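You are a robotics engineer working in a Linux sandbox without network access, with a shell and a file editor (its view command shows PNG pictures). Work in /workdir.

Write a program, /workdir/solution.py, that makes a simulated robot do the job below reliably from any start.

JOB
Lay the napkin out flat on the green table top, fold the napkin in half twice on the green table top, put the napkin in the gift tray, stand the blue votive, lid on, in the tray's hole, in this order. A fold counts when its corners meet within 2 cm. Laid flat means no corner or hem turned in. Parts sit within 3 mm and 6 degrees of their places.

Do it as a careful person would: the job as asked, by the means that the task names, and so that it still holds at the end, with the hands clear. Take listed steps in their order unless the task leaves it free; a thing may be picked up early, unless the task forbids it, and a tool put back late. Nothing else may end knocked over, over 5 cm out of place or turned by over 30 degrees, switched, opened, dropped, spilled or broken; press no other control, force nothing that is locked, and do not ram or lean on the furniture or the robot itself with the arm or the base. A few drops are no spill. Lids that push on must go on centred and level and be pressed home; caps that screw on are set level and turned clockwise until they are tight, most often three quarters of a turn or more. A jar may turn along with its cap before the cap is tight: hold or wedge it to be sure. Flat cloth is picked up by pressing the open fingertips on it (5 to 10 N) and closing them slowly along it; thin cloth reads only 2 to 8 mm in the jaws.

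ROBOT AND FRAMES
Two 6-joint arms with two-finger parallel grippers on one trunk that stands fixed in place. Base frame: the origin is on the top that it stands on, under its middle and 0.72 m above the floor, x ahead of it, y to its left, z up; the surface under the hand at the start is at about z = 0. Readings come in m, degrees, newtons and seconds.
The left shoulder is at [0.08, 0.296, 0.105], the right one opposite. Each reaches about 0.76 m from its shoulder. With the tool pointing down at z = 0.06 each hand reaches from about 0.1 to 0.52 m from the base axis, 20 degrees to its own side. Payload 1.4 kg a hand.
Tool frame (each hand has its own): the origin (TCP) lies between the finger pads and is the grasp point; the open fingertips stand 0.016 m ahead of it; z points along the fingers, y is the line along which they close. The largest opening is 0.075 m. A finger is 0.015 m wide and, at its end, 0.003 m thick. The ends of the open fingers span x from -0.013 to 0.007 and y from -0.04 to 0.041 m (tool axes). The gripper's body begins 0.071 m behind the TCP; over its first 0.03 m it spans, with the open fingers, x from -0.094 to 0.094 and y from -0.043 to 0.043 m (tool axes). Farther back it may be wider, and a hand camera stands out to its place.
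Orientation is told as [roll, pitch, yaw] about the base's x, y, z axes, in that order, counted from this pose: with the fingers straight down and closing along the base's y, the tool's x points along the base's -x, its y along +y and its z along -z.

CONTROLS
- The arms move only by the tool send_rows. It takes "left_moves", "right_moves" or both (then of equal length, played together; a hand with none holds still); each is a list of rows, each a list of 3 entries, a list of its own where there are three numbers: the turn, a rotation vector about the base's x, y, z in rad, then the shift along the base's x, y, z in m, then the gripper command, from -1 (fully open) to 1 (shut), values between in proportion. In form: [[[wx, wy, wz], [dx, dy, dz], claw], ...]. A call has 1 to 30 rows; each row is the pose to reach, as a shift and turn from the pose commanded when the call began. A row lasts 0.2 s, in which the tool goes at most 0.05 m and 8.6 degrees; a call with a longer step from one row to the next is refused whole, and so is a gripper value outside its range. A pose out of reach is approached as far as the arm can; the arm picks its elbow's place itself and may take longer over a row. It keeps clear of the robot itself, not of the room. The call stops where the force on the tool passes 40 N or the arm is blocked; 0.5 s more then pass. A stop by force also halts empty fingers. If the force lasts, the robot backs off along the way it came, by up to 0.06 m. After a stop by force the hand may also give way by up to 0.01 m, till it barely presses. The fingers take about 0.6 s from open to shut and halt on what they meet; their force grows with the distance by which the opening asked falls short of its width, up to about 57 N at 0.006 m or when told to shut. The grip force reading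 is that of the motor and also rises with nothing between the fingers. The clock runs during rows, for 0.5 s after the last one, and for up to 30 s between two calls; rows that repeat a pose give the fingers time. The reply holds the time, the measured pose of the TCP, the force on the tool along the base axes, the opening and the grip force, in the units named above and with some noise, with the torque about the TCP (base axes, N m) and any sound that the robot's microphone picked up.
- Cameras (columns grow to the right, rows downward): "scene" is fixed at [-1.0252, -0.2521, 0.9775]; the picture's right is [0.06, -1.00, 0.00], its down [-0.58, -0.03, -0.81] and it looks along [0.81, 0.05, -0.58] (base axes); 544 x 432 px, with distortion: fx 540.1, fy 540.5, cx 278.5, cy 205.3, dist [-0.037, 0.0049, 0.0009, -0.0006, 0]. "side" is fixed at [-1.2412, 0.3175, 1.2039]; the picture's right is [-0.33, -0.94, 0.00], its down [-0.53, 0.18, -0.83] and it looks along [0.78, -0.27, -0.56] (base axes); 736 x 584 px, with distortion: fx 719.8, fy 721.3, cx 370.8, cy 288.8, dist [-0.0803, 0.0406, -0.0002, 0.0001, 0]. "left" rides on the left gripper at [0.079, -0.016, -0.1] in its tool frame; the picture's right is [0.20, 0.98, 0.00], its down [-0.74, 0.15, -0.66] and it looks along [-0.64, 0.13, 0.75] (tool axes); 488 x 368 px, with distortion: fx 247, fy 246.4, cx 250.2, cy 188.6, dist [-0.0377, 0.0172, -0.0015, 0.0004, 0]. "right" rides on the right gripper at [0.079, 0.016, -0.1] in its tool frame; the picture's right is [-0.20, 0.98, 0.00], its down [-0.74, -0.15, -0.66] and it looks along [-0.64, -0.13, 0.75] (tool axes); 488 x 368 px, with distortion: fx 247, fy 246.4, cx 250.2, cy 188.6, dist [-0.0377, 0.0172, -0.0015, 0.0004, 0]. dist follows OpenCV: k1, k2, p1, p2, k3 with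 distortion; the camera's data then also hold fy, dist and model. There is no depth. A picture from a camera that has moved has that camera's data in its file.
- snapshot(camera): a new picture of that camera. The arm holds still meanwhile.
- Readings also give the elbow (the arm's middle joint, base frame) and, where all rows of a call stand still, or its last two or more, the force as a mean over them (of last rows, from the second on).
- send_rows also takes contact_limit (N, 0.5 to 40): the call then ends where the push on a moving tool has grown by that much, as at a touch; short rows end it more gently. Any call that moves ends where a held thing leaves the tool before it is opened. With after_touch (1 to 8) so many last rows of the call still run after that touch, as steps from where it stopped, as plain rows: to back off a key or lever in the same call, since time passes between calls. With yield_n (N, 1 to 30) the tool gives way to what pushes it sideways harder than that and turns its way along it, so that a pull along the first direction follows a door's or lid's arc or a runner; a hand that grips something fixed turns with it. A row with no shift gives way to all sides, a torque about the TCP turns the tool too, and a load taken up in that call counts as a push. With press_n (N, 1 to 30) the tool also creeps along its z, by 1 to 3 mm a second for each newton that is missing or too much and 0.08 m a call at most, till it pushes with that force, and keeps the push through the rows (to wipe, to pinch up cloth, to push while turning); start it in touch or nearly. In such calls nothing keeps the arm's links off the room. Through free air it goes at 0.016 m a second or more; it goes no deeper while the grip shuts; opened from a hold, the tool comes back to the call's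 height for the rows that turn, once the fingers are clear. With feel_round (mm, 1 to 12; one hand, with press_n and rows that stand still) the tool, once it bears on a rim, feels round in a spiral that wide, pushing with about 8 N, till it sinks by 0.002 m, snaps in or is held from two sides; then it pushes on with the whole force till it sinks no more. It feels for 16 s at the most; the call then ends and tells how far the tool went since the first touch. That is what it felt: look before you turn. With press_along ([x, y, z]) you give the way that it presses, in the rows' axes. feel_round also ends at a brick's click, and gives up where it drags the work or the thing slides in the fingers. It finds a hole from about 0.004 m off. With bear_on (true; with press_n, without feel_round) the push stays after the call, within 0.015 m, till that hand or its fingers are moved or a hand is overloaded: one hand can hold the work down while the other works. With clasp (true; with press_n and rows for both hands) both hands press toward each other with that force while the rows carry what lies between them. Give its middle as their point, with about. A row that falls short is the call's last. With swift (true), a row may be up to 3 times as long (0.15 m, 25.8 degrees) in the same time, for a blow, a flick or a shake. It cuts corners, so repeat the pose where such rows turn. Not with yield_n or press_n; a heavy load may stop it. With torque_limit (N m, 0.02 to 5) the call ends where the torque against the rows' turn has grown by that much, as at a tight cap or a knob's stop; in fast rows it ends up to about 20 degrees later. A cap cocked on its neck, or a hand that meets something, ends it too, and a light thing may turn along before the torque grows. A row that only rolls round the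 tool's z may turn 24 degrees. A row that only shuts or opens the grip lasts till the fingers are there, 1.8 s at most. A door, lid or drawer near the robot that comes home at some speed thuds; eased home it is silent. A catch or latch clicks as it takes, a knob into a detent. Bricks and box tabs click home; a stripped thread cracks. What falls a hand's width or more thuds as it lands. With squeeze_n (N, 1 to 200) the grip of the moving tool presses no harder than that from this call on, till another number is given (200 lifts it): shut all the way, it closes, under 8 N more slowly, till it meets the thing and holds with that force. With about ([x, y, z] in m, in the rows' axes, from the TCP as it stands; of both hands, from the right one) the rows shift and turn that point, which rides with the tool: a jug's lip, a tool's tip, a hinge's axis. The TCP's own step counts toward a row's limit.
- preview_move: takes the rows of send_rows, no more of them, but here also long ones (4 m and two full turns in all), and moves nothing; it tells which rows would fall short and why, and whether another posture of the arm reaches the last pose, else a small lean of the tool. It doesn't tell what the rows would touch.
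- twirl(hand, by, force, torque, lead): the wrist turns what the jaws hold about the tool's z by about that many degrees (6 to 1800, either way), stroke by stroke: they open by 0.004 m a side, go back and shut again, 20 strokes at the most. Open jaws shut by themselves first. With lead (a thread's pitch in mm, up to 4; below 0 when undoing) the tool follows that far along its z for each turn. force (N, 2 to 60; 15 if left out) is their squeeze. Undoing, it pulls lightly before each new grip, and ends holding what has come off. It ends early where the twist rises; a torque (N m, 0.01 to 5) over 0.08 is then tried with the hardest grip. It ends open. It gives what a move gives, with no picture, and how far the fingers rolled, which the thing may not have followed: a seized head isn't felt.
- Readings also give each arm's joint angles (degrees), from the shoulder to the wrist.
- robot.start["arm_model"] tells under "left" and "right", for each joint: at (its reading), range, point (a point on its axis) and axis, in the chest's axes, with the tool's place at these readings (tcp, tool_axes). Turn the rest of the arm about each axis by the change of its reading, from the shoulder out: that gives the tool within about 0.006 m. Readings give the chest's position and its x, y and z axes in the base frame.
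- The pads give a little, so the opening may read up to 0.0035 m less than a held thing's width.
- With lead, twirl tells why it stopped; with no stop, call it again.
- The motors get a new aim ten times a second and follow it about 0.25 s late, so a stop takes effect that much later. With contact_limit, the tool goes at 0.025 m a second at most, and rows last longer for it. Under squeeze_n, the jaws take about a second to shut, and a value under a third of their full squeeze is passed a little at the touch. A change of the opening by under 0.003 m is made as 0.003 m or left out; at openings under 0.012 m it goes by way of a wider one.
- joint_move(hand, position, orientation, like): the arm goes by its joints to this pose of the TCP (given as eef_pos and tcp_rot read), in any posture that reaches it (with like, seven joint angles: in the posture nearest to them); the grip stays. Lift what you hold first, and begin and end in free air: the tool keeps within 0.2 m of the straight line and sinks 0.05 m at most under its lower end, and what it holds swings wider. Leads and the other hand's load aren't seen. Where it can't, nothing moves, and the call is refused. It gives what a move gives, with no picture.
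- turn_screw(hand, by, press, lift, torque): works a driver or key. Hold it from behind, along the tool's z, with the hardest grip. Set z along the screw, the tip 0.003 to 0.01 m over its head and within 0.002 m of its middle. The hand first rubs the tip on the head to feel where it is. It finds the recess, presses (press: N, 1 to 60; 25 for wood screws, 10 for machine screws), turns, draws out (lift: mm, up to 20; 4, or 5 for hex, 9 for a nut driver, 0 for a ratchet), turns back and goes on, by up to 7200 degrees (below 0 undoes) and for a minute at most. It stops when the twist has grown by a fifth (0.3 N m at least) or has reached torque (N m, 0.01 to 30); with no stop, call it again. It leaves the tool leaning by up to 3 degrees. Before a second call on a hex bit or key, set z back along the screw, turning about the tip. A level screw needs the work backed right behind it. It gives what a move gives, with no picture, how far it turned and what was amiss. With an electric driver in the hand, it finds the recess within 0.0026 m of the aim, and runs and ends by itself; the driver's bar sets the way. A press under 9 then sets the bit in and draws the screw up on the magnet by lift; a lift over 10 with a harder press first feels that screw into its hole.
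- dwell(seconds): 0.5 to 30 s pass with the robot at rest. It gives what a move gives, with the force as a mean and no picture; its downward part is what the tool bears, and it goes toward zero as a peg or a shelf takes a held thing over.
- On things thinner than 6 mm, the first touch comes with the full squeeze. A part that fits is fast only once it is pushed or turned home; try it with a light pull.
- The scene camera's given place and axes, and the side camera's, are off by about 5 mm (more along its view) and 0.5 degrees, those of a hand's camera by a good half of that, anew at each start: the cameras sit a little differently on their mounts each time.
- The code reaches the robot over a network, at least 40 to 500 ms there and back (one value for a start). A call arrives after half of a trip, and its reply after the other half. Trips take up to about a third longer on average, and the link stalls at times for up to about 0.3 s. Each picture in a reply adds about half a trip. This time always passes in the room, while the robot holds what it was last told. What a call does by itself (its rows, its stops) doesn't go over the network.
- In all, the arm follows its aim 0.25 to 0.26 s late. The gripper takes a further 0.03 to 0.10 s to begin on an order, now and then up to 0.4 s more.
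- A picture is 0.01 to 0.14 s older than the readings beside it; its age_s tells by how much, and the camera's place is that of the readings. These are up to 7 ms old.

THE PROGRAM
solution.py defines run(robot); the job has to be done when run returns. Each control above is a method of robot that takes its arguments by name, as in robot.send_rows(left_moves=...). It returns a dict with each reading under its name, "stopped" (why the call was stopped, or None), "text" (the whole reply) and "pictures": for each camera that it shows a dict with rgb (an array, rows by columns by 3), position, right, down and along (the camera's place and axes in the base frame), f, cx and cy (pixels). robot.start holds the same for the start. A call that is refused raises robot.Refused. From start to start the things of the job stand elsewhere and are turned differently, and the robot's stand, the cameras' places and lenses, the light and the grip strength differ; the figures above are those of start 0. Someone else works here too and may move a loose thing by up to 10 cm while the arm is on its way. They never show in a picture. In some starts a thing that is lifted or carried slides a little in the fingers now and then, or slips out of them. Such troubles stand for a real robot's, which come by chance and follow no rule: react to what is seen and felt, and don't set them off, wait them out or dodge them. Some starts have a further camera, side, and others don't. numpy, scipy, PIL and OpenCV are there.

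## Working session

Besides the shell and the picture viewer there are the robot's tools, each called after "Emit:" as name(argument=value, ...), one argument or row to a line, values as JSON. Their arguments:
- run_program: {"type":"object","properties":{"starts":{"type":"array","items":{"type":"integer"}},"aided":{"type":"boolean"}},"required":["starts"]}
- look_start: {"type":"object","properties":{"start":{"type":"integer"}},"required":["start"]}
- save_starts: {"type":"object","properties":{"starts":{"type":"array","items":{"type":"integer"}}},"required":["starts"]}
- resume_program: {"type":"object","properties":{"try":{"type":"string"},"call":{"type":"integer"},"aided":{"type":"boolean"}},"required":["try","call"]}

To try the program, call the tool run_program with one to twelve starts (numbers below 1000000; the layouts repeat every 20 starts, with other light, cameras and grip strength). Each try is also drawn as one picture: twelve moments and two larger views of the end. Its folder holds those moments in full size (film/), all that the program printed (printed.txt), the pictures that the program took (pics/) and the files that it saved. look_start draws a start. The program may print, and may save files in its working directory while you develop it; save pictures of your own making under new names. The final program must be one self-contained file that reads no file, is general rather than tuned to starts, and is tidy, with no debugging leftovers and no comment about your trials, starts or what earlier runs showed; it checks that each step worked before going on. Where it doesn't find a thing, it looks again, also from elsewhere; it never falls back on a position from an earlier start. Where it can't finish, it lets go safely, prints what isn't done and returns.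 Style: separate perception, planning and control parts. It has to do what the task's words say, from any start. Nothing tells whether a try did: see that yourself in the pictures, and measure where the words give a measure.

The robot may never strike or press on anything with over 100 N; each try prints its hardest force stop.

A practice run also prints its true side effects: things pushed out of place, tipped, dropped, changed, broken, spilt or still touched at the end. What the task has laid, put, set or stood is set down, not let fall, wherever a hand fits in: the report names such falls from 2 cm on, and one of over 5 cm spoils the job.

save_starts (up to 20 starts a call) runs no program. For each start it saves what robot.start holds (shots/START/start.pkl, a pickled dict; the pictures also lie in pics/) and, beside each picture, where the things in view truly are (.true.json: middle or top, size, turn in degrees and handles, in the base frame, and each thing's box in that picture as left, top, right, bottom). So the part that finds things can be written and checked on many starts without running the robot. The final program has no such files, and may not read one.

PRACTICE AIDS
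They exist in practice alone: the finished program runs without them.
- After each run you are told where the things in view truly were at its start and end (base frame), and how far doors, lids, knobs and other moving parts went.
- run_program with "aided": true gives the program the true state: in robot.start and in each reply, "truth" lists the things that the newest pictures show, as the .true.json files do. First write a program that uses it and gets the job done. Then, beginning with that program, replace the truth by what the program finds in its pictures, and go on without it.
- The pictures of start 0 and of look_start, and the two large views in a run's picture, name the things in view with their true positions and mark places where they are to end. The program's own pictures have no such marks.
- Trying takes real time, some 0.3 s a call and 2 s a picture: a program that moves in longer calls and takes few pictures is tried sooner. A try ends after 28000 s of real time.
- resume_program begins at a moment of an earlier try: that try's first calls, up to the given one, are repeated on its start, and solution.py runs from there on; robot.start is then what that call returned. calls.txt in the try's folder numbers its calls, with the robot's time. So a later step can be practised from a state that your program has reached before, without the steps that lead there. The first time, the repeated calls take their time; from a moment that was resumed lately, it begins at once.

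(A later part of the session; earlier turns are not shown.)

View /workdir/view/scenes0.png

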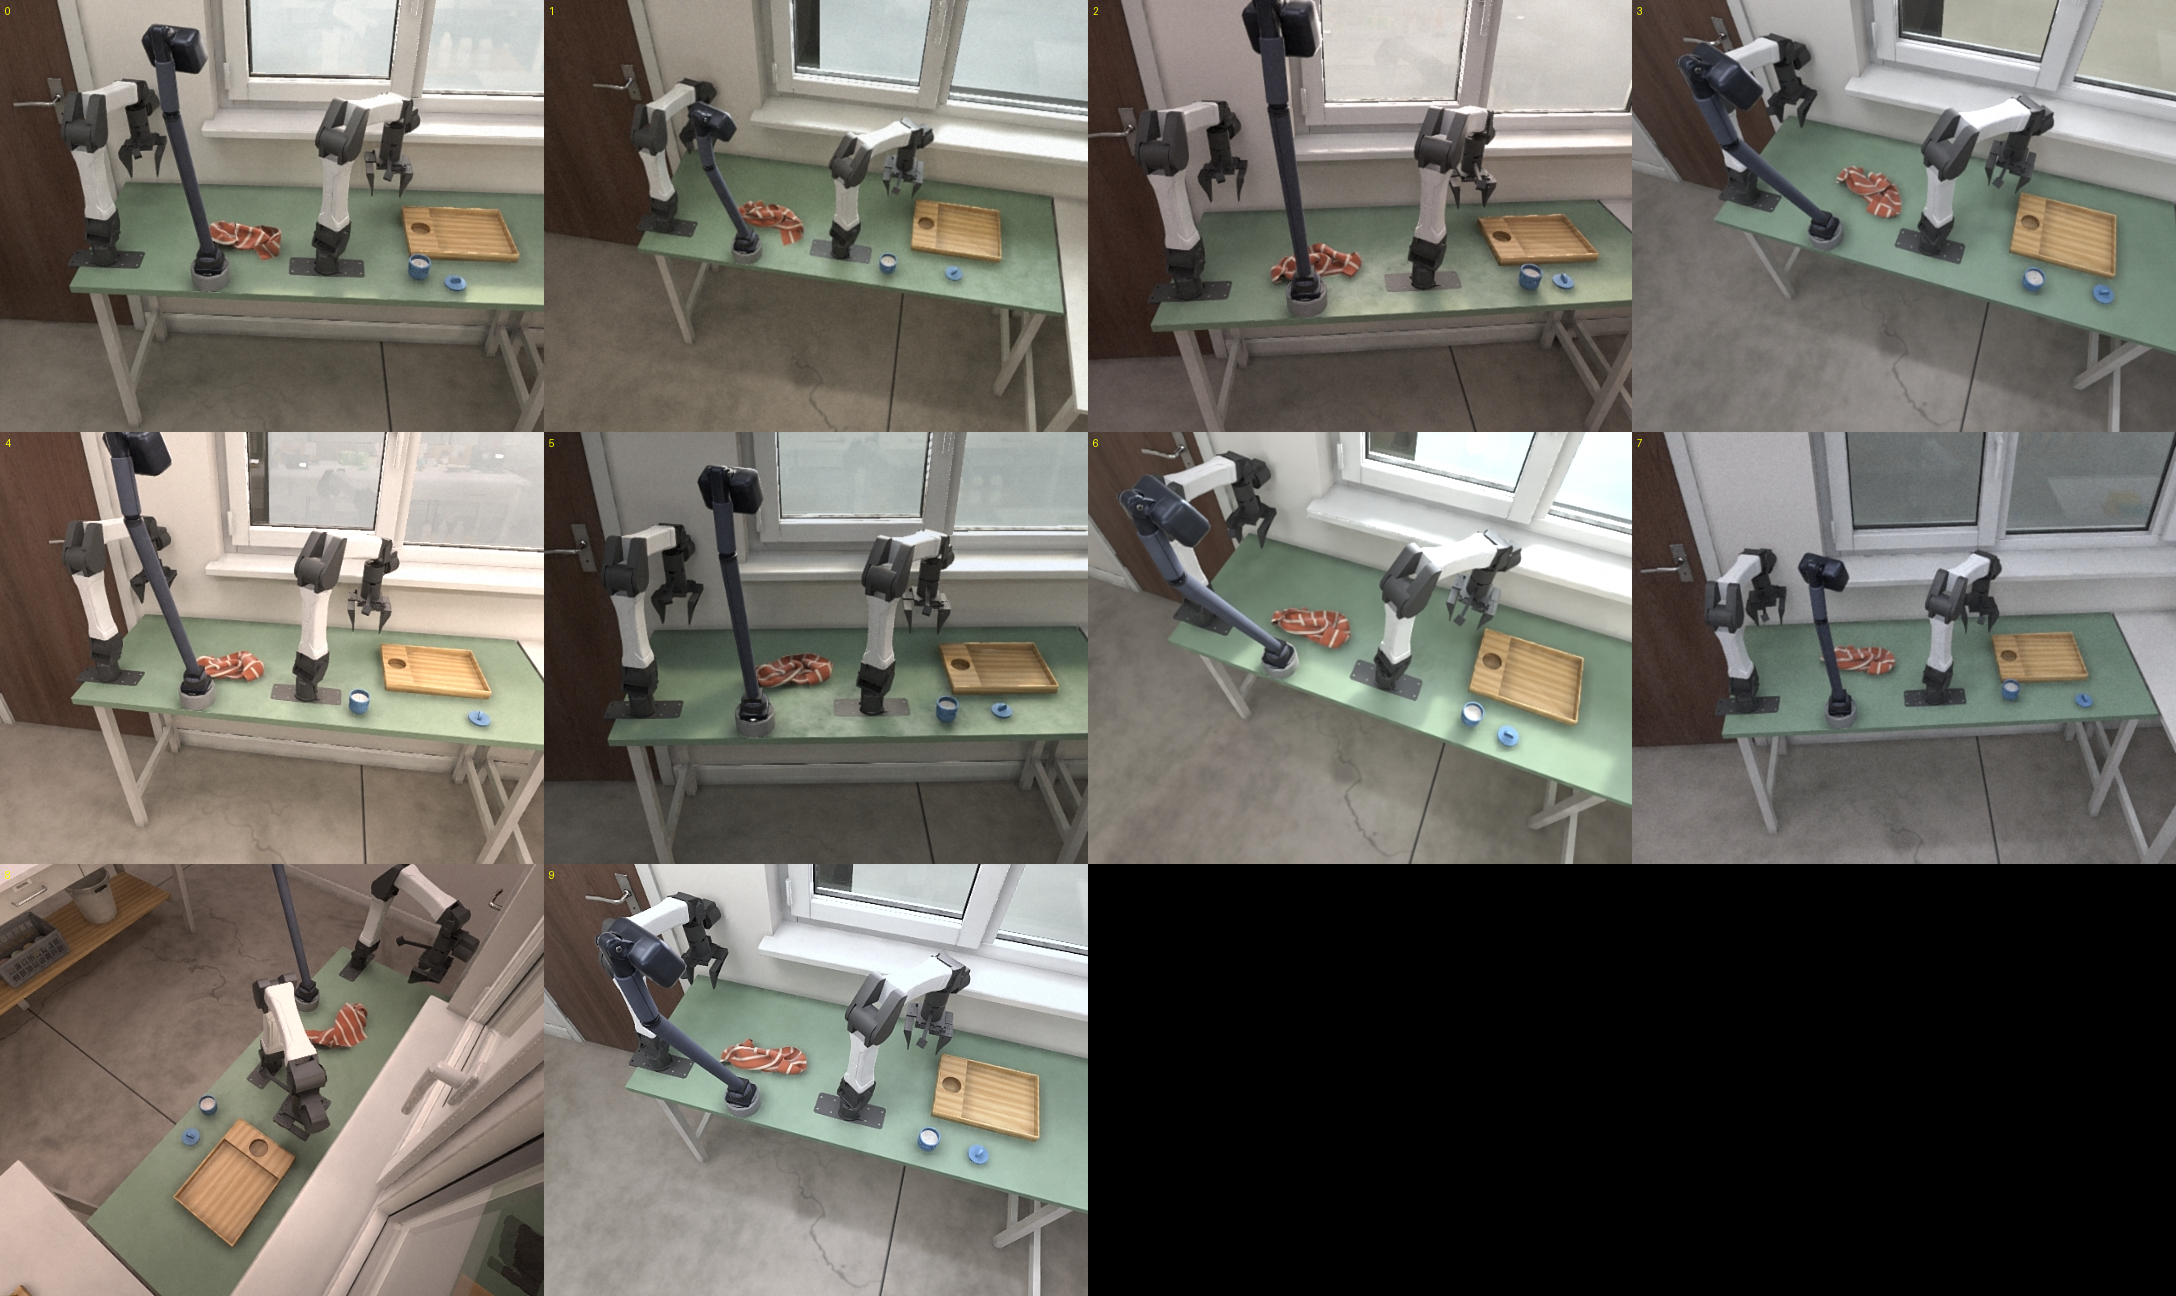

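View /workdir/view/scenes1.png

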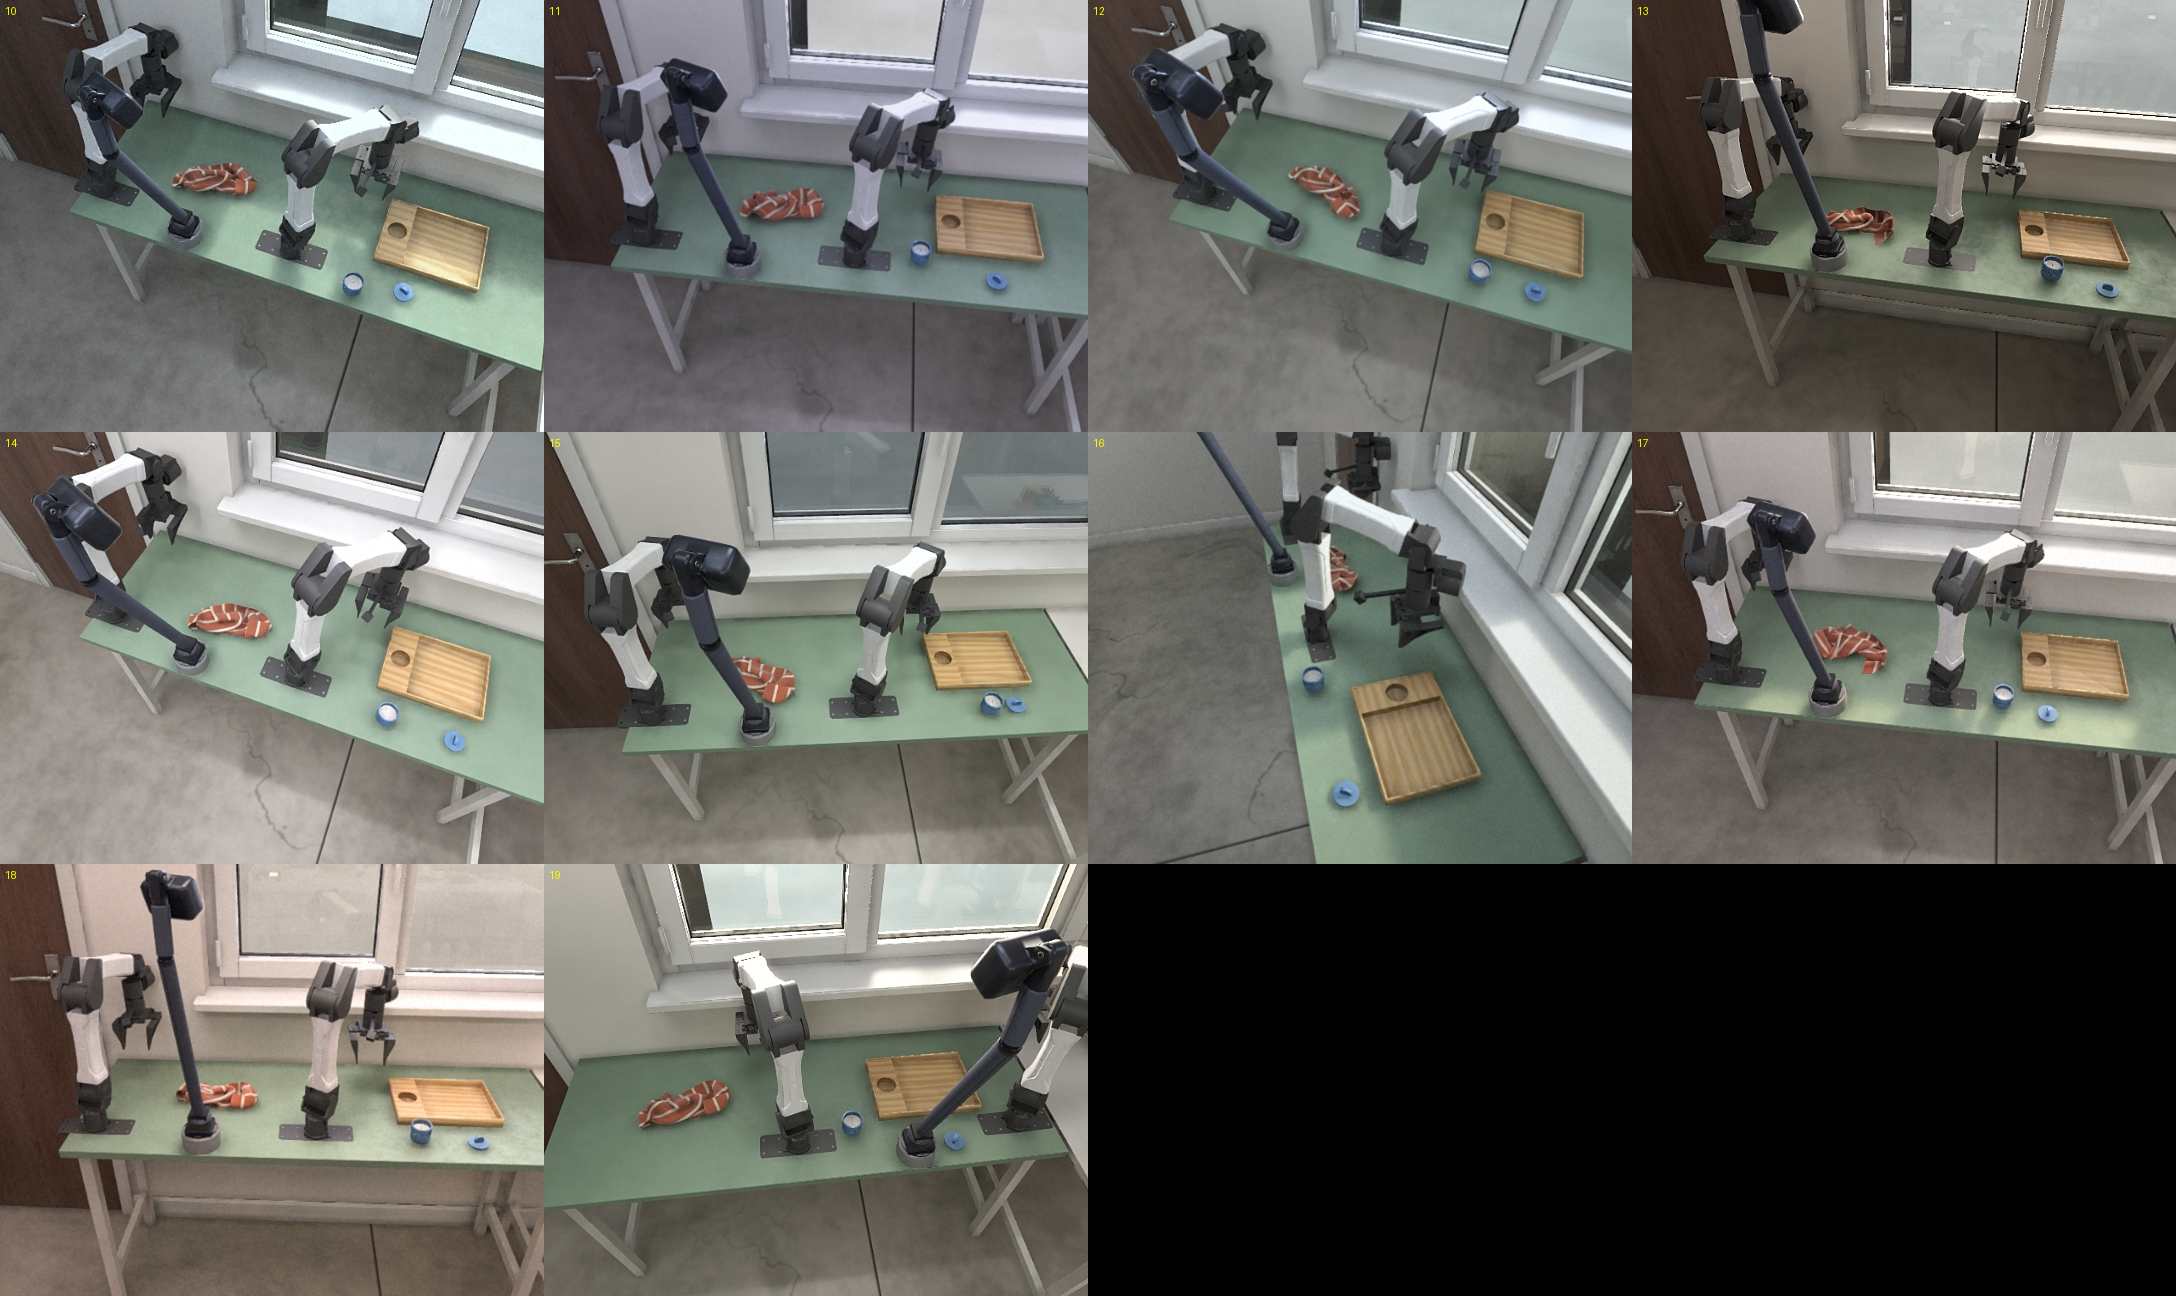

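```bash
cd /workdir; python3 -c "
import pickle,json
import numpy as np
from PIL import Image, ImageDraw
W=Image.new('RGB',(736*3,584*2))
for i,s in enumerate([3,8,11,16,17,19]):
    d=pickle.load(open(f'shots/{s}/start.pkl','rb'))
    im=Image.fromarray(d['pictures']['side']['rgb']); ImageDraw.Draw(im).text((5,5),str(s),fill=(255,255,0))
    W.paste(im,(736*(i%3),584*(i//3)))
W.save(f'view/sides.png')
"
```

```text
(no output)
```

View /workdir/view/sides.png

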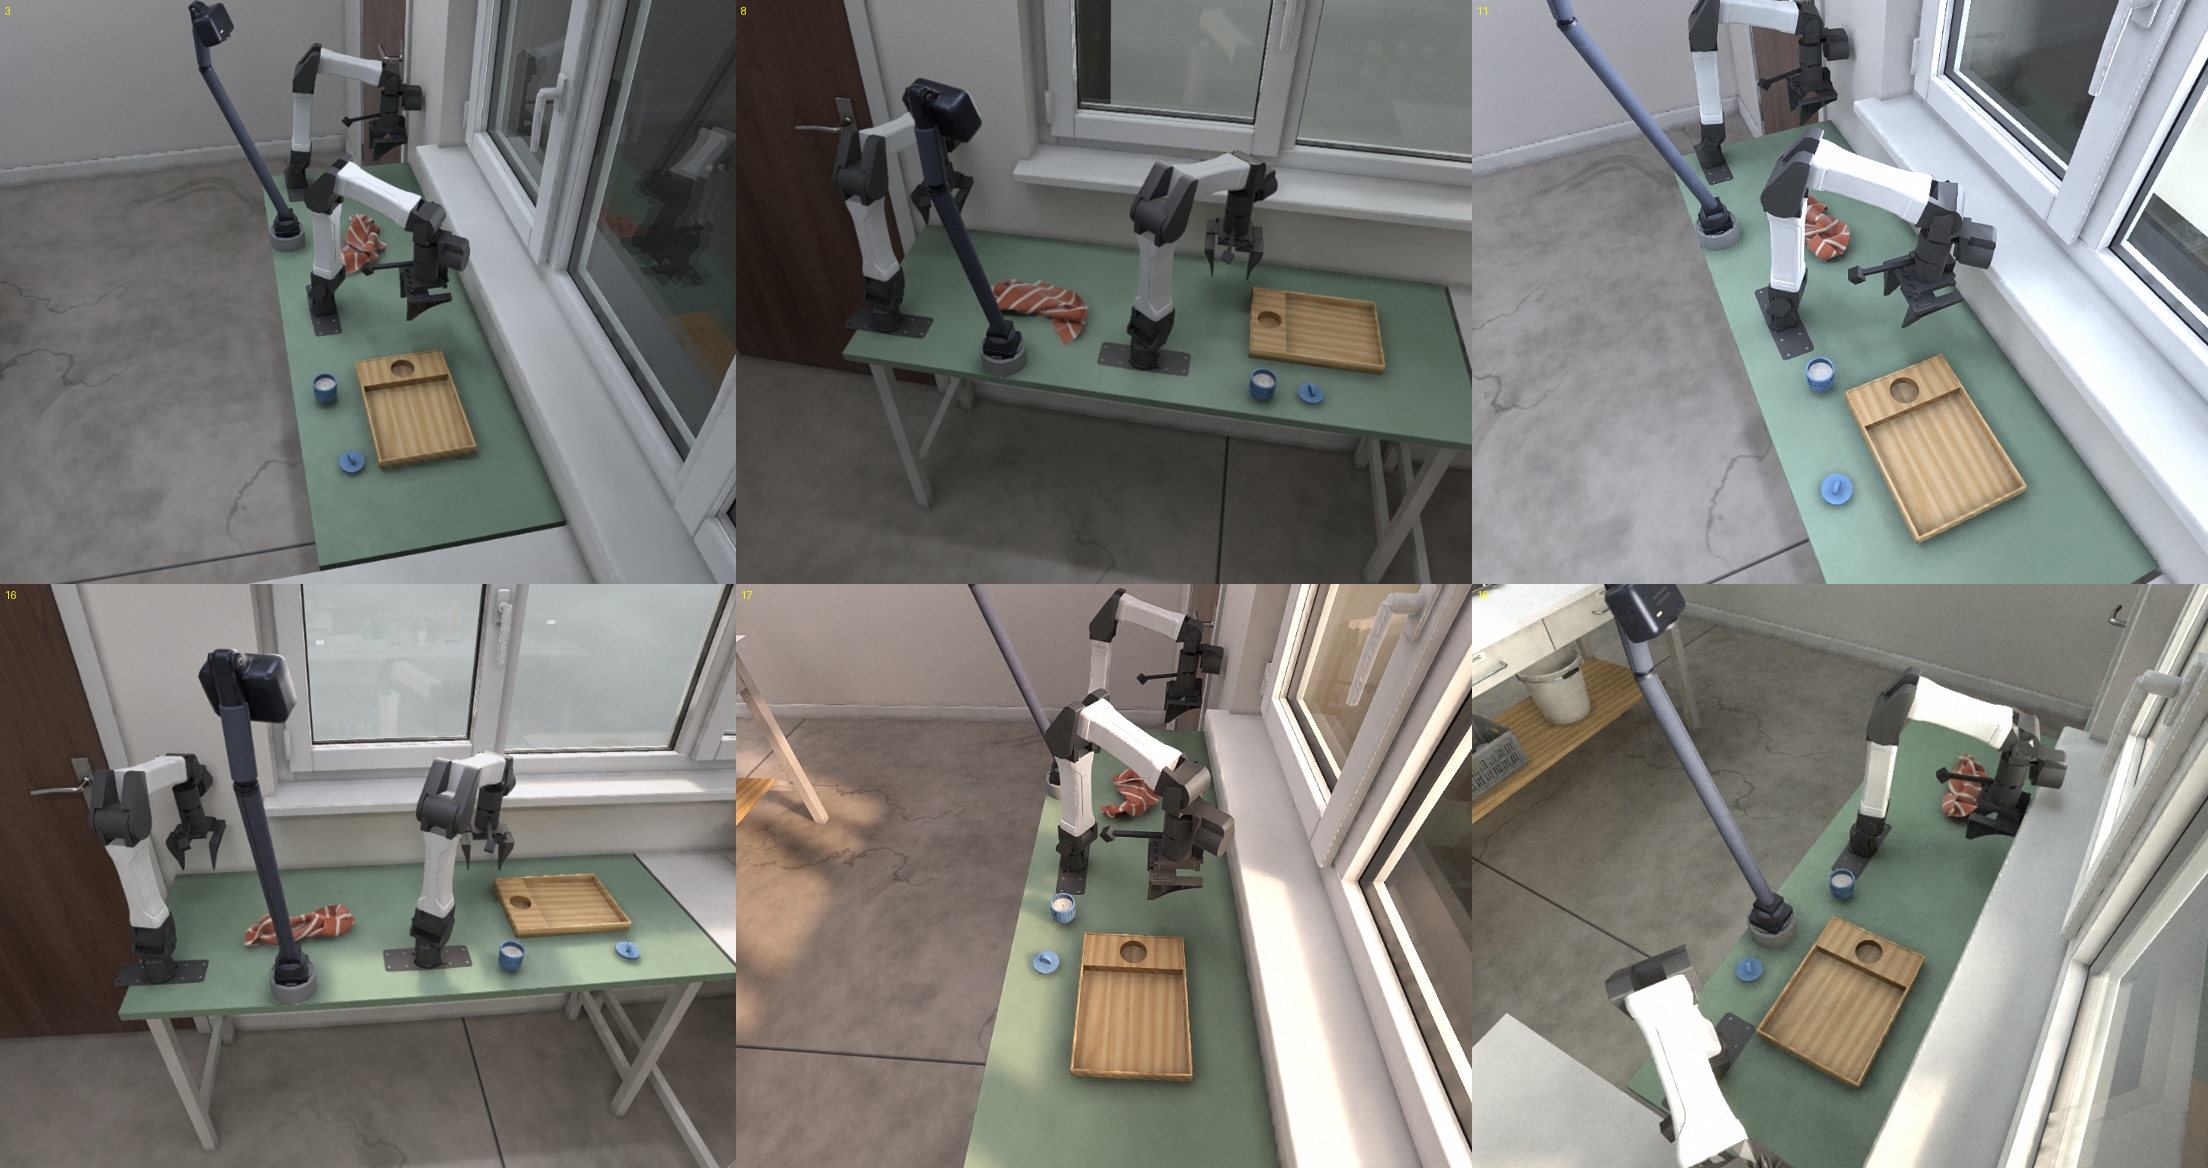

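Emit:
save_starts(
  starts=[20,39,59,21,28,36,1000,1019,50007,999999],
)

```text
shots/20: start.pkl, pics/000_scene.true.json, pics/000_right.true.json, pics/000_left.true.json, pics/000_side.true.json
shots/39: start.pkl, pics/000_scene.true.json, pics/000_right.true.json, pics/000_left.true.json, pics/000_side.true.json
shots/59: start.pkl, pics/000_scene.true.json, pics/000_right.true.json, pics/000_left.true.json, pics/000_side.true.json
shots/21: start.pkl, pics/000_scene.true.json, pics/000_right.true.json, pics/000_left.true.json, pics/000_side.true.json
shots/28: start.pkl, pics/000_scene.true.json, pics/000_right.true.json, pics/000_left.true.json, pics/000_side.true.json
shots/36: start.pkl, pics/000_scene.true.json, pics/000_right.true.json, pics/000_left.true.json, pics/000_side.true.json
shots/1000: start.pkl, pics/000_scene.true.json, pics/000_right.true.json, pics/000_left.true.json, pics/000_side.true.json
shots/1019: start.pkl, pics/000_scene.true.json, pics/000_right.true.json, pics/000_left.true.json, pics/000_side.true.json
shots/50007: start.pkl, pics/000_scene.true.json, pics/000_right.true.json, pics/000_left.true.json, pics/000_side.true.json
shots/999999: start.pkl, pics/000_scene.true.json, pics/000_right.true.json, pics/000_left.true.json, pics/000_side.true.json
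```

```bash
cd /workdir; python3 -c "
import pickle,json
import numpy as np
for s in [0,20,1000,1,21,8,28,16,36,19,39,59,1019,999999,7,50007]:
    d=pickle.load(open(f'shots/{s}/start.pkl','rb'))
    t=json.load(open(f'shots/{s}/pics/000_scene.true.json'))
    print(s,{c:(np.round(p['position'],2).tolist(),p['f']) for c,p in d['pictures'].items() if c in('scene','side')},[(x['name'][-6:],x['centre'][:2]) for x in t['things'] if 'centre' in x and 'door' not in x['name']])
"
mkdir -p lib; cat > lib/cam.py <<'EOF'
import numpy as np, cv2, json, pickle
class Cam:
    def __init__(s,p):
        s.C=np.array(p['position'],float)
        R=np.array([p['right'],p['down'],p['along']],float)
        u,_,vt=np.linalg.svd(R); s.R=u@vt
        s.K=np.array([[p['f'],0,p['cx']],[0,p.get('fy',p['f']),p['cy']],[0,0,1.]])
        s.d=np.array(p.get('dist',[0]*5),float)
        s.rgb=p.get('rgb')
    def proj(s,P):
        P=np.atleast_2d(np.array(P,float)); q=(P-s.C)@s.R.T
        x=q[:,0]/q[:,2]; y=q[:,1]/q[:,2]; r2=x*x+y*y; k1,k2,p1,p2,k3=s.d
        f=1+k1*r2+k2*r2*r2+k3*r2**3
        xd=x*f+2*p1*x*y+p2*(r2+2*x*x); yd=y*f+p1*(r2+2*y*y)+2*p2*x*y
        return np.c_[xd*s.K[0,0]+s.K[0,2],yd*s.K[1,1]+s.K[1,2]]
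    def ray(s,uv):
        uv=np.atleast_2d(np.array(uv,float))
        n=cv2.undistortPoints(uv[:,None,:],s.K,s.d)[:,0]
        d=np.c_[n,np.ones(len(n))]@s.R
        return d/np.linalg.norm(d,axis=1,keepdims=True)
    def plane(s,uv,z=0):
        d=s.ray(uv); return s.C+d*((z-s.C[2])/d[:,2])[:,None]
def tri(cams,uvs):
    A=np.zeros((3,3));b=np.zeros(3)
    for c,uv in zip(cams,uvs):
        d=c.ray(uv)[0];M=np.eye(3)-np.outer(d,d);A+=M;b+=M@c.C
    return np.linalg.solve(A,b)
def start(s): return pickle.load(open(f'/workdir/shots/{s}/start.pkl','rb'))
EOF
python3 -c "
import sys; sys.path.insert(0,'lib')
from cam import *
c=lambda s,n: Cam(start(s)['pictures'][n])
# sill front top left corner
print(tri([c(8,'side'),c(11,'side'),c(3,'side'),c(17,'side')],[(1014-736,168),(1855-1472,104),(418,147),(1206-736,714-584)]))
# mast
print('mast joint',tri([c(8,'side'),c(11,'side'),c(3,'side'),c(16,'side')],[(935-736,190),(1563-1472,17),(205,66),(245,785-584)]))
print('mast base',tri([c(8,'side'),c(11,'side'),c(3,'side'),c(16,'side')],[(1003-736,352),(1718-1472,228),(287,234),(292,980-584)]))
print('mast head',tri([c(8,'side'),c(3,'side'),c(16,'side')],[(955-736,108),(217,20),(265,685-584)]))
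"
```

```text
0 {'scene': ([-1.03, -0.25, 0.98], 540.1), 'side': ([-1.24, 0.32, 1.2], 719.8)} [('napkin', [0.152, -0.068]), ('candle', [0.038, -0.537]), ('ve lid', [0.008, -0.628]), ('t tray', [0.21, -0.67])]
20 {'scene': ([-1.05, -0.21, 0.94], 543.4), 'side': ([0.35, -0.82, 1.04], 415.3)} [('napkin', [0.152, -0.068]), ('candle', [0.038, -0.537]), ('ve lid', [0.008, -0.628]), ('t tray', [0.21, -0.67])]
1000 {'scene': ([0.36, -0.84, 1.03], 338.4), 'side': ([-0.46, -0.48, 1.03], 515.8)} [('napkin', [0.152, -0.068]), ('candle', [0.038, -0.537]), ('ve lid', [0.008, -0.628]), ('t tray', [0.21, -0.67])]
1 {'scene': ([-1.09, -0.44, 1.51], 577.8), 'side': ([-0.58, -0.08, 0.96], 546.5)} [('napkin', [0.144, -0.031]), ('candle', [0.014, -0.458]), ('ve lid', [0.032, -0.668]), ('t tray', [0.21, -0.67])]
21 {'scene': ([-0.67, -0.03, 0.85], 430.5), 'side': ([-1.28, -0.41, 1.32], 719.8)} [('napkin', [0.144, -0.031]), ('candle', [0.014, -0.458]), ('ve lid', [0.032, -0.668]), ('t tray', [0.21, -0.67])]
8 {'scene': ([0.44, -0.8, 1.03], 350.1), 'side': ([-0.95, -0.41, 1.09], 676.5)} [('napkin', [0.181, -0.02]), ('candle', [0.003, -0.554]), ('ve lid', [0.019, -0.657]), ('t tray', [0.21, -0.67])]
28 {'scene': ([-0.55, -0.56, 0.94], 416.2), 'side': ([0.39, -0.85, 1.02], 422.7)} [('napkin', [0.181, -0.02]), ('candle', [0.003, -0.554]), ('ve lid', [0.019, -0.657]), ('t tray', [0.21, -0.67])]
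16 {'scene': ([-0.01, -1.1, 0.8], 390.5), 'side': ([-0.72, -0.12, 0.81], 486.7)} [('napkin', [0.173, 0.003]), ('candle', [0.019, -0.48]), ('ve lid', [0.034, -0.772]), ('t tray', [0.21, -0.67])]
36 {'scene': ([-0.58, -0.1, 0.96], 394.8), 'side': ([-0.73, -0.81, 1.15], 694.0)} [('napkin', [0.173, 0.003]), ('candle', [0.019, -0.48]), ('ve lid', [0.034, -0.772]), ('t tray', [0.21, -0.67])]
19 {'scene': ([-0.53, 0.3, 0.95], 419.3), 'side': ([0.43, -0.49, 0.95], 531.7)} [('napkin', [0.205, 0.611]), ('candle', [0.083, 0.154]), ('ve lid', [0.014, -0.109]), ('t tray', [0.21, -0.07])]
39 {'scene': ([-0.68, 0.96, 0.92], 577.8), 'side': ([-0.75, 0.14, 0.74], 493.6)} [('napkin', [0.205, 0.611]), ('candle', [0.083, 0.154]), ('ve lid', [0.014, -0.109]), ('t wall', [0.122, -0.685]), ('t wall', [0.067, -0.685]), ('g wall', [0.012, -0.685]), ('g wall', [-0.043, -0.685]), ('t tray', [0.21, -0.07])]
59 {'scene': ([-0.8, 0.59, 1.09], 577.8), 'side': ([-0.75, 1.16, 1.32], 719.8)} [('napkin', [0.205, 0.611]), ('candle', [0.083, 0.154]), ('ve lid', [0.014, -0.109]), ('t wall', [0.122, -0.685]), ('t wall', [0.067, -0.685]), ('g wall', [0.012, -0.685]), ('g wall', [-0.043, -0.685]), ('t tray', [0.21, -0.07])]
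1019 {'scene': ([-0.63, 0.56, 0.72], 439.9), 'side': ([-1.18, 0.89, 1.11], 719.8)} [('napkin', [0.205, 0.611]), ('candle', [0.083, 0.154]), ('ve lid', [0.014, -0.109]), ('t wall', [0.122, -0.685]), ('t wall', [0.067, -0.685]), ('g wall', [0.012, -0.685]), ('g wall', [-0.043, -0.685]), ('t tray', [0.21, -0.07])]
999999 {'scene': ([-0.45, 0.56, 0.91], 454.9), 'side': ([-0.85, 0.0, 1.15], 646.5)} [('napkin', [0.205, 0.611]), ('candle', [0.083, 0.154]), ('ve lid', [0.014, -0.109]), ('t wall', [0.122, -0.685]), ('t wall', [0.067, -0.685]), ('g wall', [0.012, -0.685]), ('g wall', [-0.043, -0.685]), ('t tray', [0.21, -0.07])]
7 {'scene': ([-1.16, -0.14, 1.42], 577.8), 'side': ([-0.57, -0.19, 0.95], 479.8)} [('napkin', [0.231, -0.043]), ('candle', [0.05, -0.543]), ('ve lid', [0.012, -0.777]), ('t tray', [0.21, -0.67])]
50007 {'scene': ([-0.46, -0.45, 1.02], 404.8), 'side': ([-0.86, 0.26, 1.02], 713.7)} [('napkin', [0.231, -0.043]), ('candle', [0.05, -0.543]), ('ve lid', [0.012, -0.777]), ('t tray', [0.21, -0.67])]
[0.39255478 0.06912287 0.22845331]
mast joint [-0.16580662 -0.00442943  0.55231388]
mast base [-0.00496505 -0.00517565  0.03133356]
mast head [-0.12350794 -0.03654354  0.66298479]
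```

```bash
cd /workdir; cat > solution.py <<'EOF'
import numpy as np, time, os, sys
from scipy.spatial.transform import Rotation as Rot
def run(robot):
    print(os.getcwd(), os.listdir('.'), sys.version, os.path.exists('/workdir/lib/cam.py'))
    print([a for a in dir(robot) if not a.startswith('_')])
    t=time.time()
    rows=[[[0,0,0],[-0.1*k/6,-0.2*k/6,0.03*k/6],-1] for k in range(1,7)]
    r=robot.send_rows(left_moves=rows)
    print(time.time()-t); print(r['text']); print(r.keys(), r['pictures'].keys())
    t=time.time()
    r=robot.snapshot(camera='left')
    print(time.time()-t); print(r['text']); print(r.keys(), r['pictures'].keys())
    t=time.time()
    r=robot.preview_move(left_moves=[[[0,0,0],[0,0,0.2],-1]])
    print(time.time()-t); print(r)
    t=time.time()
    r=robot.dwell(seconds=5)
    print(time.time()-t); print(r['text'])
    t=time.time()
    rows=[[[0,0,-0.8*k/10],[-0.14*k/10,-0.05*k/10,0.0],-1] for k in range(1,11)]
    r=robot.send_rows(right_moves=rows)
    print(time.time()-t); print(r['text']); print(r.keys(), r['pictures'].keys())
    r=robot.snapshot(camera='right')
    r=robot.snapshot(camera='scene')
    print(r.get('truth'))
EOF
```

```text
(no output)
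```

Emit:
run_program(
  starts=[0],
  aided=true,
)

```text
start 0: the program ran to its end; ended at 13 s after 7 calls; force stops 0; side effects: none; picture: runs/003_start0/film.png
truly, at the start (base frame, m): napkin middle [0.152, -0.068, 0.019], its own corners [[0.138, 0.032, 0.001], [0.22, -0.03, 0.001], [0.109, -0.098, 0.022], [0.199, -0.034, 0.025]], 21% lying open; gift tray top [0.21, -0.707, 0.005], turned 90.0 degrees; votive candle middle [0.038, -0.537, 0.027], turned 33.0 degrees; votive lid middle [0.008, -0.628, 0.015], turned 96.0 degrees; gift tray middle [0.21, -0.67, 0.014], turned -90.0 degrees; door lever middle [0.472, 0.561, 0.301], turned to -0.0 degrees (shut 0.0, open 40.0)
truly, at the end (base frame, m): napkin middle [0.152, -0.068, 0.019], its own corners [[0.138, 0.032, 0.001], [0.22, -0.03, 0.001], [0.109, -0.098, 0.022], [0.199, -0.034, 0.025]], 21% lying open; gift tray top [0.21, -0.707, 0.005], turned 90.0 degrees; votive candle middle [0.038, -0.537, 0.027], turned 33.0 degrees; votive lid middle [0.008, -0.628, 0.015], turned 96.0 degrees; gift tray middle [0.21, -0.67, 0.014], turned -90.0 degrees
truly, parts that move: door lever turns from 0 (shut) to 40 (open) degrees: -0 at the start, -0 to -0 on the way, -0 at the end
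elbow: [0.0989, 0.245, 0.3651]
right_eef_pos: [0.2381, -0.4617, 0.1303]
right_tcp_rot: [0.0, 0.0, -0.2]
right_force: [0.1, -0.5, -0.4]
right_mean force: [-0.3, -0.08, 0.0]
right_wrist_torque: [0.01, 0.0, -0.02]
right_opening: 0.075
right_gripper_force: 0.0
right_joint angles: [-36.1, 0.6, 0.0, 102.8, 76.6, 90.0, -35.9]
right_elbow: [0.078, -0.313, 0.3689]
chest position: [-0.0001, -0.0, 0.105]
chest axes: [[1.0, 0.0, 0.0], [0.0, 1.0, 0.0], [0.0, 0.0, 1.0]]
3.1840012073516846
clock: 11.8
left_eef_pos: [0.2007, 0.0411, 0.1644]
left_tcp_rot: [-0.4, 0.1, -0.3]
left_force: [-1.3, 1.1, -0.9]
left_wrist_torque: [-0.03, -0.01, 0.01]
left_opening: 0.075
left_gripper_force: 0.0
left_joint angles: [54.4, 10.4, 0.0, 84.2, 85.1, 89.7, 54.1]
left_elbow: [0.0989, 0.245, 0.3651]
right_eef_pos: [0.0984, -0.5124, 0.1306]
right_tcp_rot: [-0.1, 0.2, -45.7]
right_force: [-0.4, 1.8, -0.3]
right_wrist_torque: [0.03, -0.03, -0.01]
right_opening: 0.075
right_gripper_force: 0.0
right_joint angles: [-74.0, -4.0, 0.0, 107.2, 76.9, 90.2, -28.3]
right_elbow: [0.0601, -0.302, 0.3682]
right joints allow a turn about the tool's z of: [160.0, -90.0]
chest position: [-0.0001, -0.0, 0.105]
chest axes: [[1.0, 0.0, 0.0], [0.0, 1.0, 0.0], [0.0, 0.0, 1.0]]
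dict_keys(['stopped', 'text', 'clock', 'left_eef_pos', 'left_tcp_rot', 'left_force', 'left_wrist_torque', 'left_opening', 'left_gripper_force', 'left_joint angles', 'left_elbow', 'right_eef_pos', 'right_tcp_rot', 'right_force', 'right_wrist_torque', 'right_opening', 'right_gripper_force', 'right_joint angles', 'right_elbow', "right joints allow a turn about the tool's z of", 'chest position', 'chest axes', 'truth', 'pictures']) dict_keys([])
[{'name': 'napkin', 'centre': [0.152, -0.068, 0.019], 'corners': [[0.091, -0.169, 0.031], [0.175, -0.161, 0.016], [0.192, 0.036, 0.006], [0.147, 0.044, 0.019]], 'top_z': 0.072, 'own_corners': [[0.138, 0.032, 0.001], [0.22, -0.03, 0.001], [0.109, -0.098, 0.022], [0.199, -0.034, 0.025]], 'lies_open': 0.21}, {'name': 'gift tray', 'top': [0.21, -0.707, 0.005], 'size': [0.202, 0.196], 'yaw': 90.0}, {'name': 'votive candle', 'centre': [0.038, -0.537, 0.027], 'size': [0.054, 0.054, 0.054], 'yaw': 33.0, 'tilt': 0, 'foot_top_z': [0.0, 0.054]}, {'name': 'votive lid', 'centre': [0.008, -0.628, 0.015], 'size': [0.054, 0.054, 0.03], 'yaw': 96.0, 'tilt': 0, 'foot_top_z': [0.0, 0.03]}, {'name': 'gift tray', 'centre': [0.21, -0.67, 0.014], 'size': [0.29, 0.21, 0.028], 'yaw': -90.0, 'tilt': 0, 'foot_top_z': [0.0, 0.028]}]
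```

```bash
cd /workdir; ls -R runs | head -50; head -70 runs/003_start0/printed.txt | cut -c1-900; cat runs/003_start0/calls.txt
```

```text
runs:
003_start0

runs/003_start0:
calls.txt
film
film.png
pics
printed.txt
solution.py

runs/003_start0/film:
00_0s.png
01_0s.png
02_9s.png
03_9s.png
04_9s.png
05_9s.png
06_13s.png
07_13s.png
08_13s.png
09_13s.png
10_13s.png
11_13s.png

runs/003_start0/pics:
000_left.json
000_left.png
000_right.json
000_right.png
000_scene.json
000_scene.png
000_side.json
000_side.png
002_left.json
002_left.png
007_right.json
007_right.png
008_scene.json
008_scene.png
/workdir/runs/003_start0 ['.link', 'solution.py', 'printed.txt', 'pics'] 3.13.15 (main, Aug  5 2026, 12:25:43) [GCC 15.3.0] True
['Refused', 'start']
1.838853120803833
clock: 2.0
left_eef_pos: [0.2004, 0.0414, 0.1642]
left_tcp_rot: [-0.3, 0.1, -0.3]
left_force: [-1.2, 2.6, -1.1]
left_wrist_torque: [-0.01, -0.01, -0.01]
left_opening: 0.075
left_gripper_force: 0.2
left_joint angles: [54.4, 10.4, 0.0, 84.2, 85.1, 89.7, 54.1]
left_elbow: [0.0989, 0.245, 0.3651]
right_eef_pos: [0.2381, -0.4617, 0.1302]
right_tcp_rot: [0.0, 0.0, -0.2]
right_force: [-0.1, -0.3, -0.5]
right_wrist_torque: [0.01, -0.01, 0.02]
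right_opening: 0.075
right_gripper_force: 0.0
right_joint angles: [-36.1, 0.6, 0.0, 102.8, 76.6, 90.0, -35.9]
right_elbow: [0.078, -0.313, 0.3689]
left joints allow a turn about the tool's z of: [180.0, -60.0]
chest position: [-0.0001, -0.0, 0.105]
chest axes: [[1.0, 0.0, 0.0], [0.0, 1.0, 0.0], [0.0, 0.0, 1.0]]
dict_keys(['stopped', 'text', 'clock', 'left_eef_pos', 'left_tcp_rot', 'left_force', 'left_wrist_torque', 'left_opening', 'left_gripper_force', 'left_joint angles', 'left_elbow', 'right_eef_pos', 'right_tcp_rot', 'right_force', 'right_wrist_torque', 'right_opening', 'right_gripper_force', 'right_joint angles', 'right_elbow', "left joints allow a turn about the tool's z of", 'chest position', 'chest axes', 'truth', 'pictures']) dict_keys([])
1.299834966659546
taken
dict_keys(['stopped', 'text', 'taken', 'truth', 'pictures']) dict_keys(['left'])
0.5158936977386475
{'stopped': None, 'text': 'left hand would fall short: row 1 (row 1: joint 4 at its end (1 is at the shoulder); short by 0.189 m and 0.0 degrees; no clear posture reaches the last pose from here)', 'left hand would fall short': 'row 1 (row 1: joint 4 at its end (1 is at the shoulder); short by 0.189 m and 0.0 degrees; no clear posture reaches the last pose from here)', 'truth': [{'name': 'napkin', 'centre': [0.152, -0.068, 0.019], 'corners': [[0.091, -0.169, 0.031], [0.175, -0.161, 0.016], [0.192, 0.036, 0.006], [0.147, 0.044, 0.019]], 'top_z': 0.072, 'own_corners': [[0.138, 0.032, 0.001], [0.22, -0.03, 0.001], [0.109, -0.098, 0.022], [0.199, -0.034, 0.025]], 'lies_open': 0.21}, {'name': 'gift tray', 'top': [0.21, -0.707, 0.005], 'size': [0.202, 0.196], 'yaw': 90.0}, {'name': 'votive candle', 'centre': [0.038, -0.537, 0.027], 'size': [0.054, 0.054, 0.054], 'yaw': 33.0, 'tilt': 0, 'foot_t
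4.340868711471558
clock: 8.9
left_eef_pos: [0.2007, 0.0411, 0.1643]
left_tcp_rot: [-0.4, 0.1, -0.3]
left_force: [-0.6, 0.5, -0.7]
left_mean force: [-0.9, 1.27, -0.87]
left_wrist_torque: [-0.05, -0.05, 0.0]
left_opening: 0.075
left_gripper_force: 0.0
left_joint angles: [54.4, 10.4, 0.0, 84.2, 85.1, 89.7, 54.1]
left_elbow: [0.0989, 0.245, 0.3651]
right_eef_pos: [0.2381, -0.4617, 0.1303]
right_tcp_rot: [0.0, 0.0, -0.2]
right_force: [0.1, -0.5, -0.4]
right_mean force: [-0.3, -0.08, 0.0]
right_wrist_torque: [0.01, 0.0, -0.02]
right_opening: 0.075
right_gripper_force: 0.0
right_joint angles: [-36.1, 0.6, 0.0, 102.8, 76.6, 90.0, -35.9]
right_elbow: [0.078, -0.313, 0.3689]
chest position: [-0.0001, -0.0, 0.105]
chest axes: [[1.0, 0.0, 0.0], [0.0, 1.0, 0.0], [0.0, 0.0, 1.0]]
3.1840012073516846
clock: 11.8
left_eef_pos: [0.2007, 0.0411, 0.1644]
left_tcp_rot: [-0.4, 0.1, -0.3]
left_force: [-1.3, 1.1, -0.9]
left_wrist_torque: [-0.03, -0.01, 0.01]
left_opening: 0.075
left_gripper_force: 0.0
left_joint angles: [54.4, 10.4, 0.0, 84.2, 85.1, 89.7, 54.1]
left_elbow: [0.0989, 0.245, 0.3651]
right_eef_pos: [0.0984, -0.5124, 0.1306]
right_tcp_rot: [-0.1, 0.2, -45.7]
right_force: [-0.4, 1.8, -0.3]
right_wrist_torque: [0.03, -0.03, -0.01]
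right_opening: 0.075
right_gripper_force: 0.0
right_joint angles: [-74.0, -4.0, 0.0, 107.2, 76.9, 90.2, -28.3]
right_elbow: [0.0601, -0.302, 0.3682]
right joints allow a turn about the tool's z of: [160.0, -90.0]
1 2.0 s send_rows
2 2.4 s snapshot
3 3.0 s preview_move
4 8.9 s dwell
5 11.8 s send_rows
6 12.2 s snapshot
7 12.8 s snapshot
```

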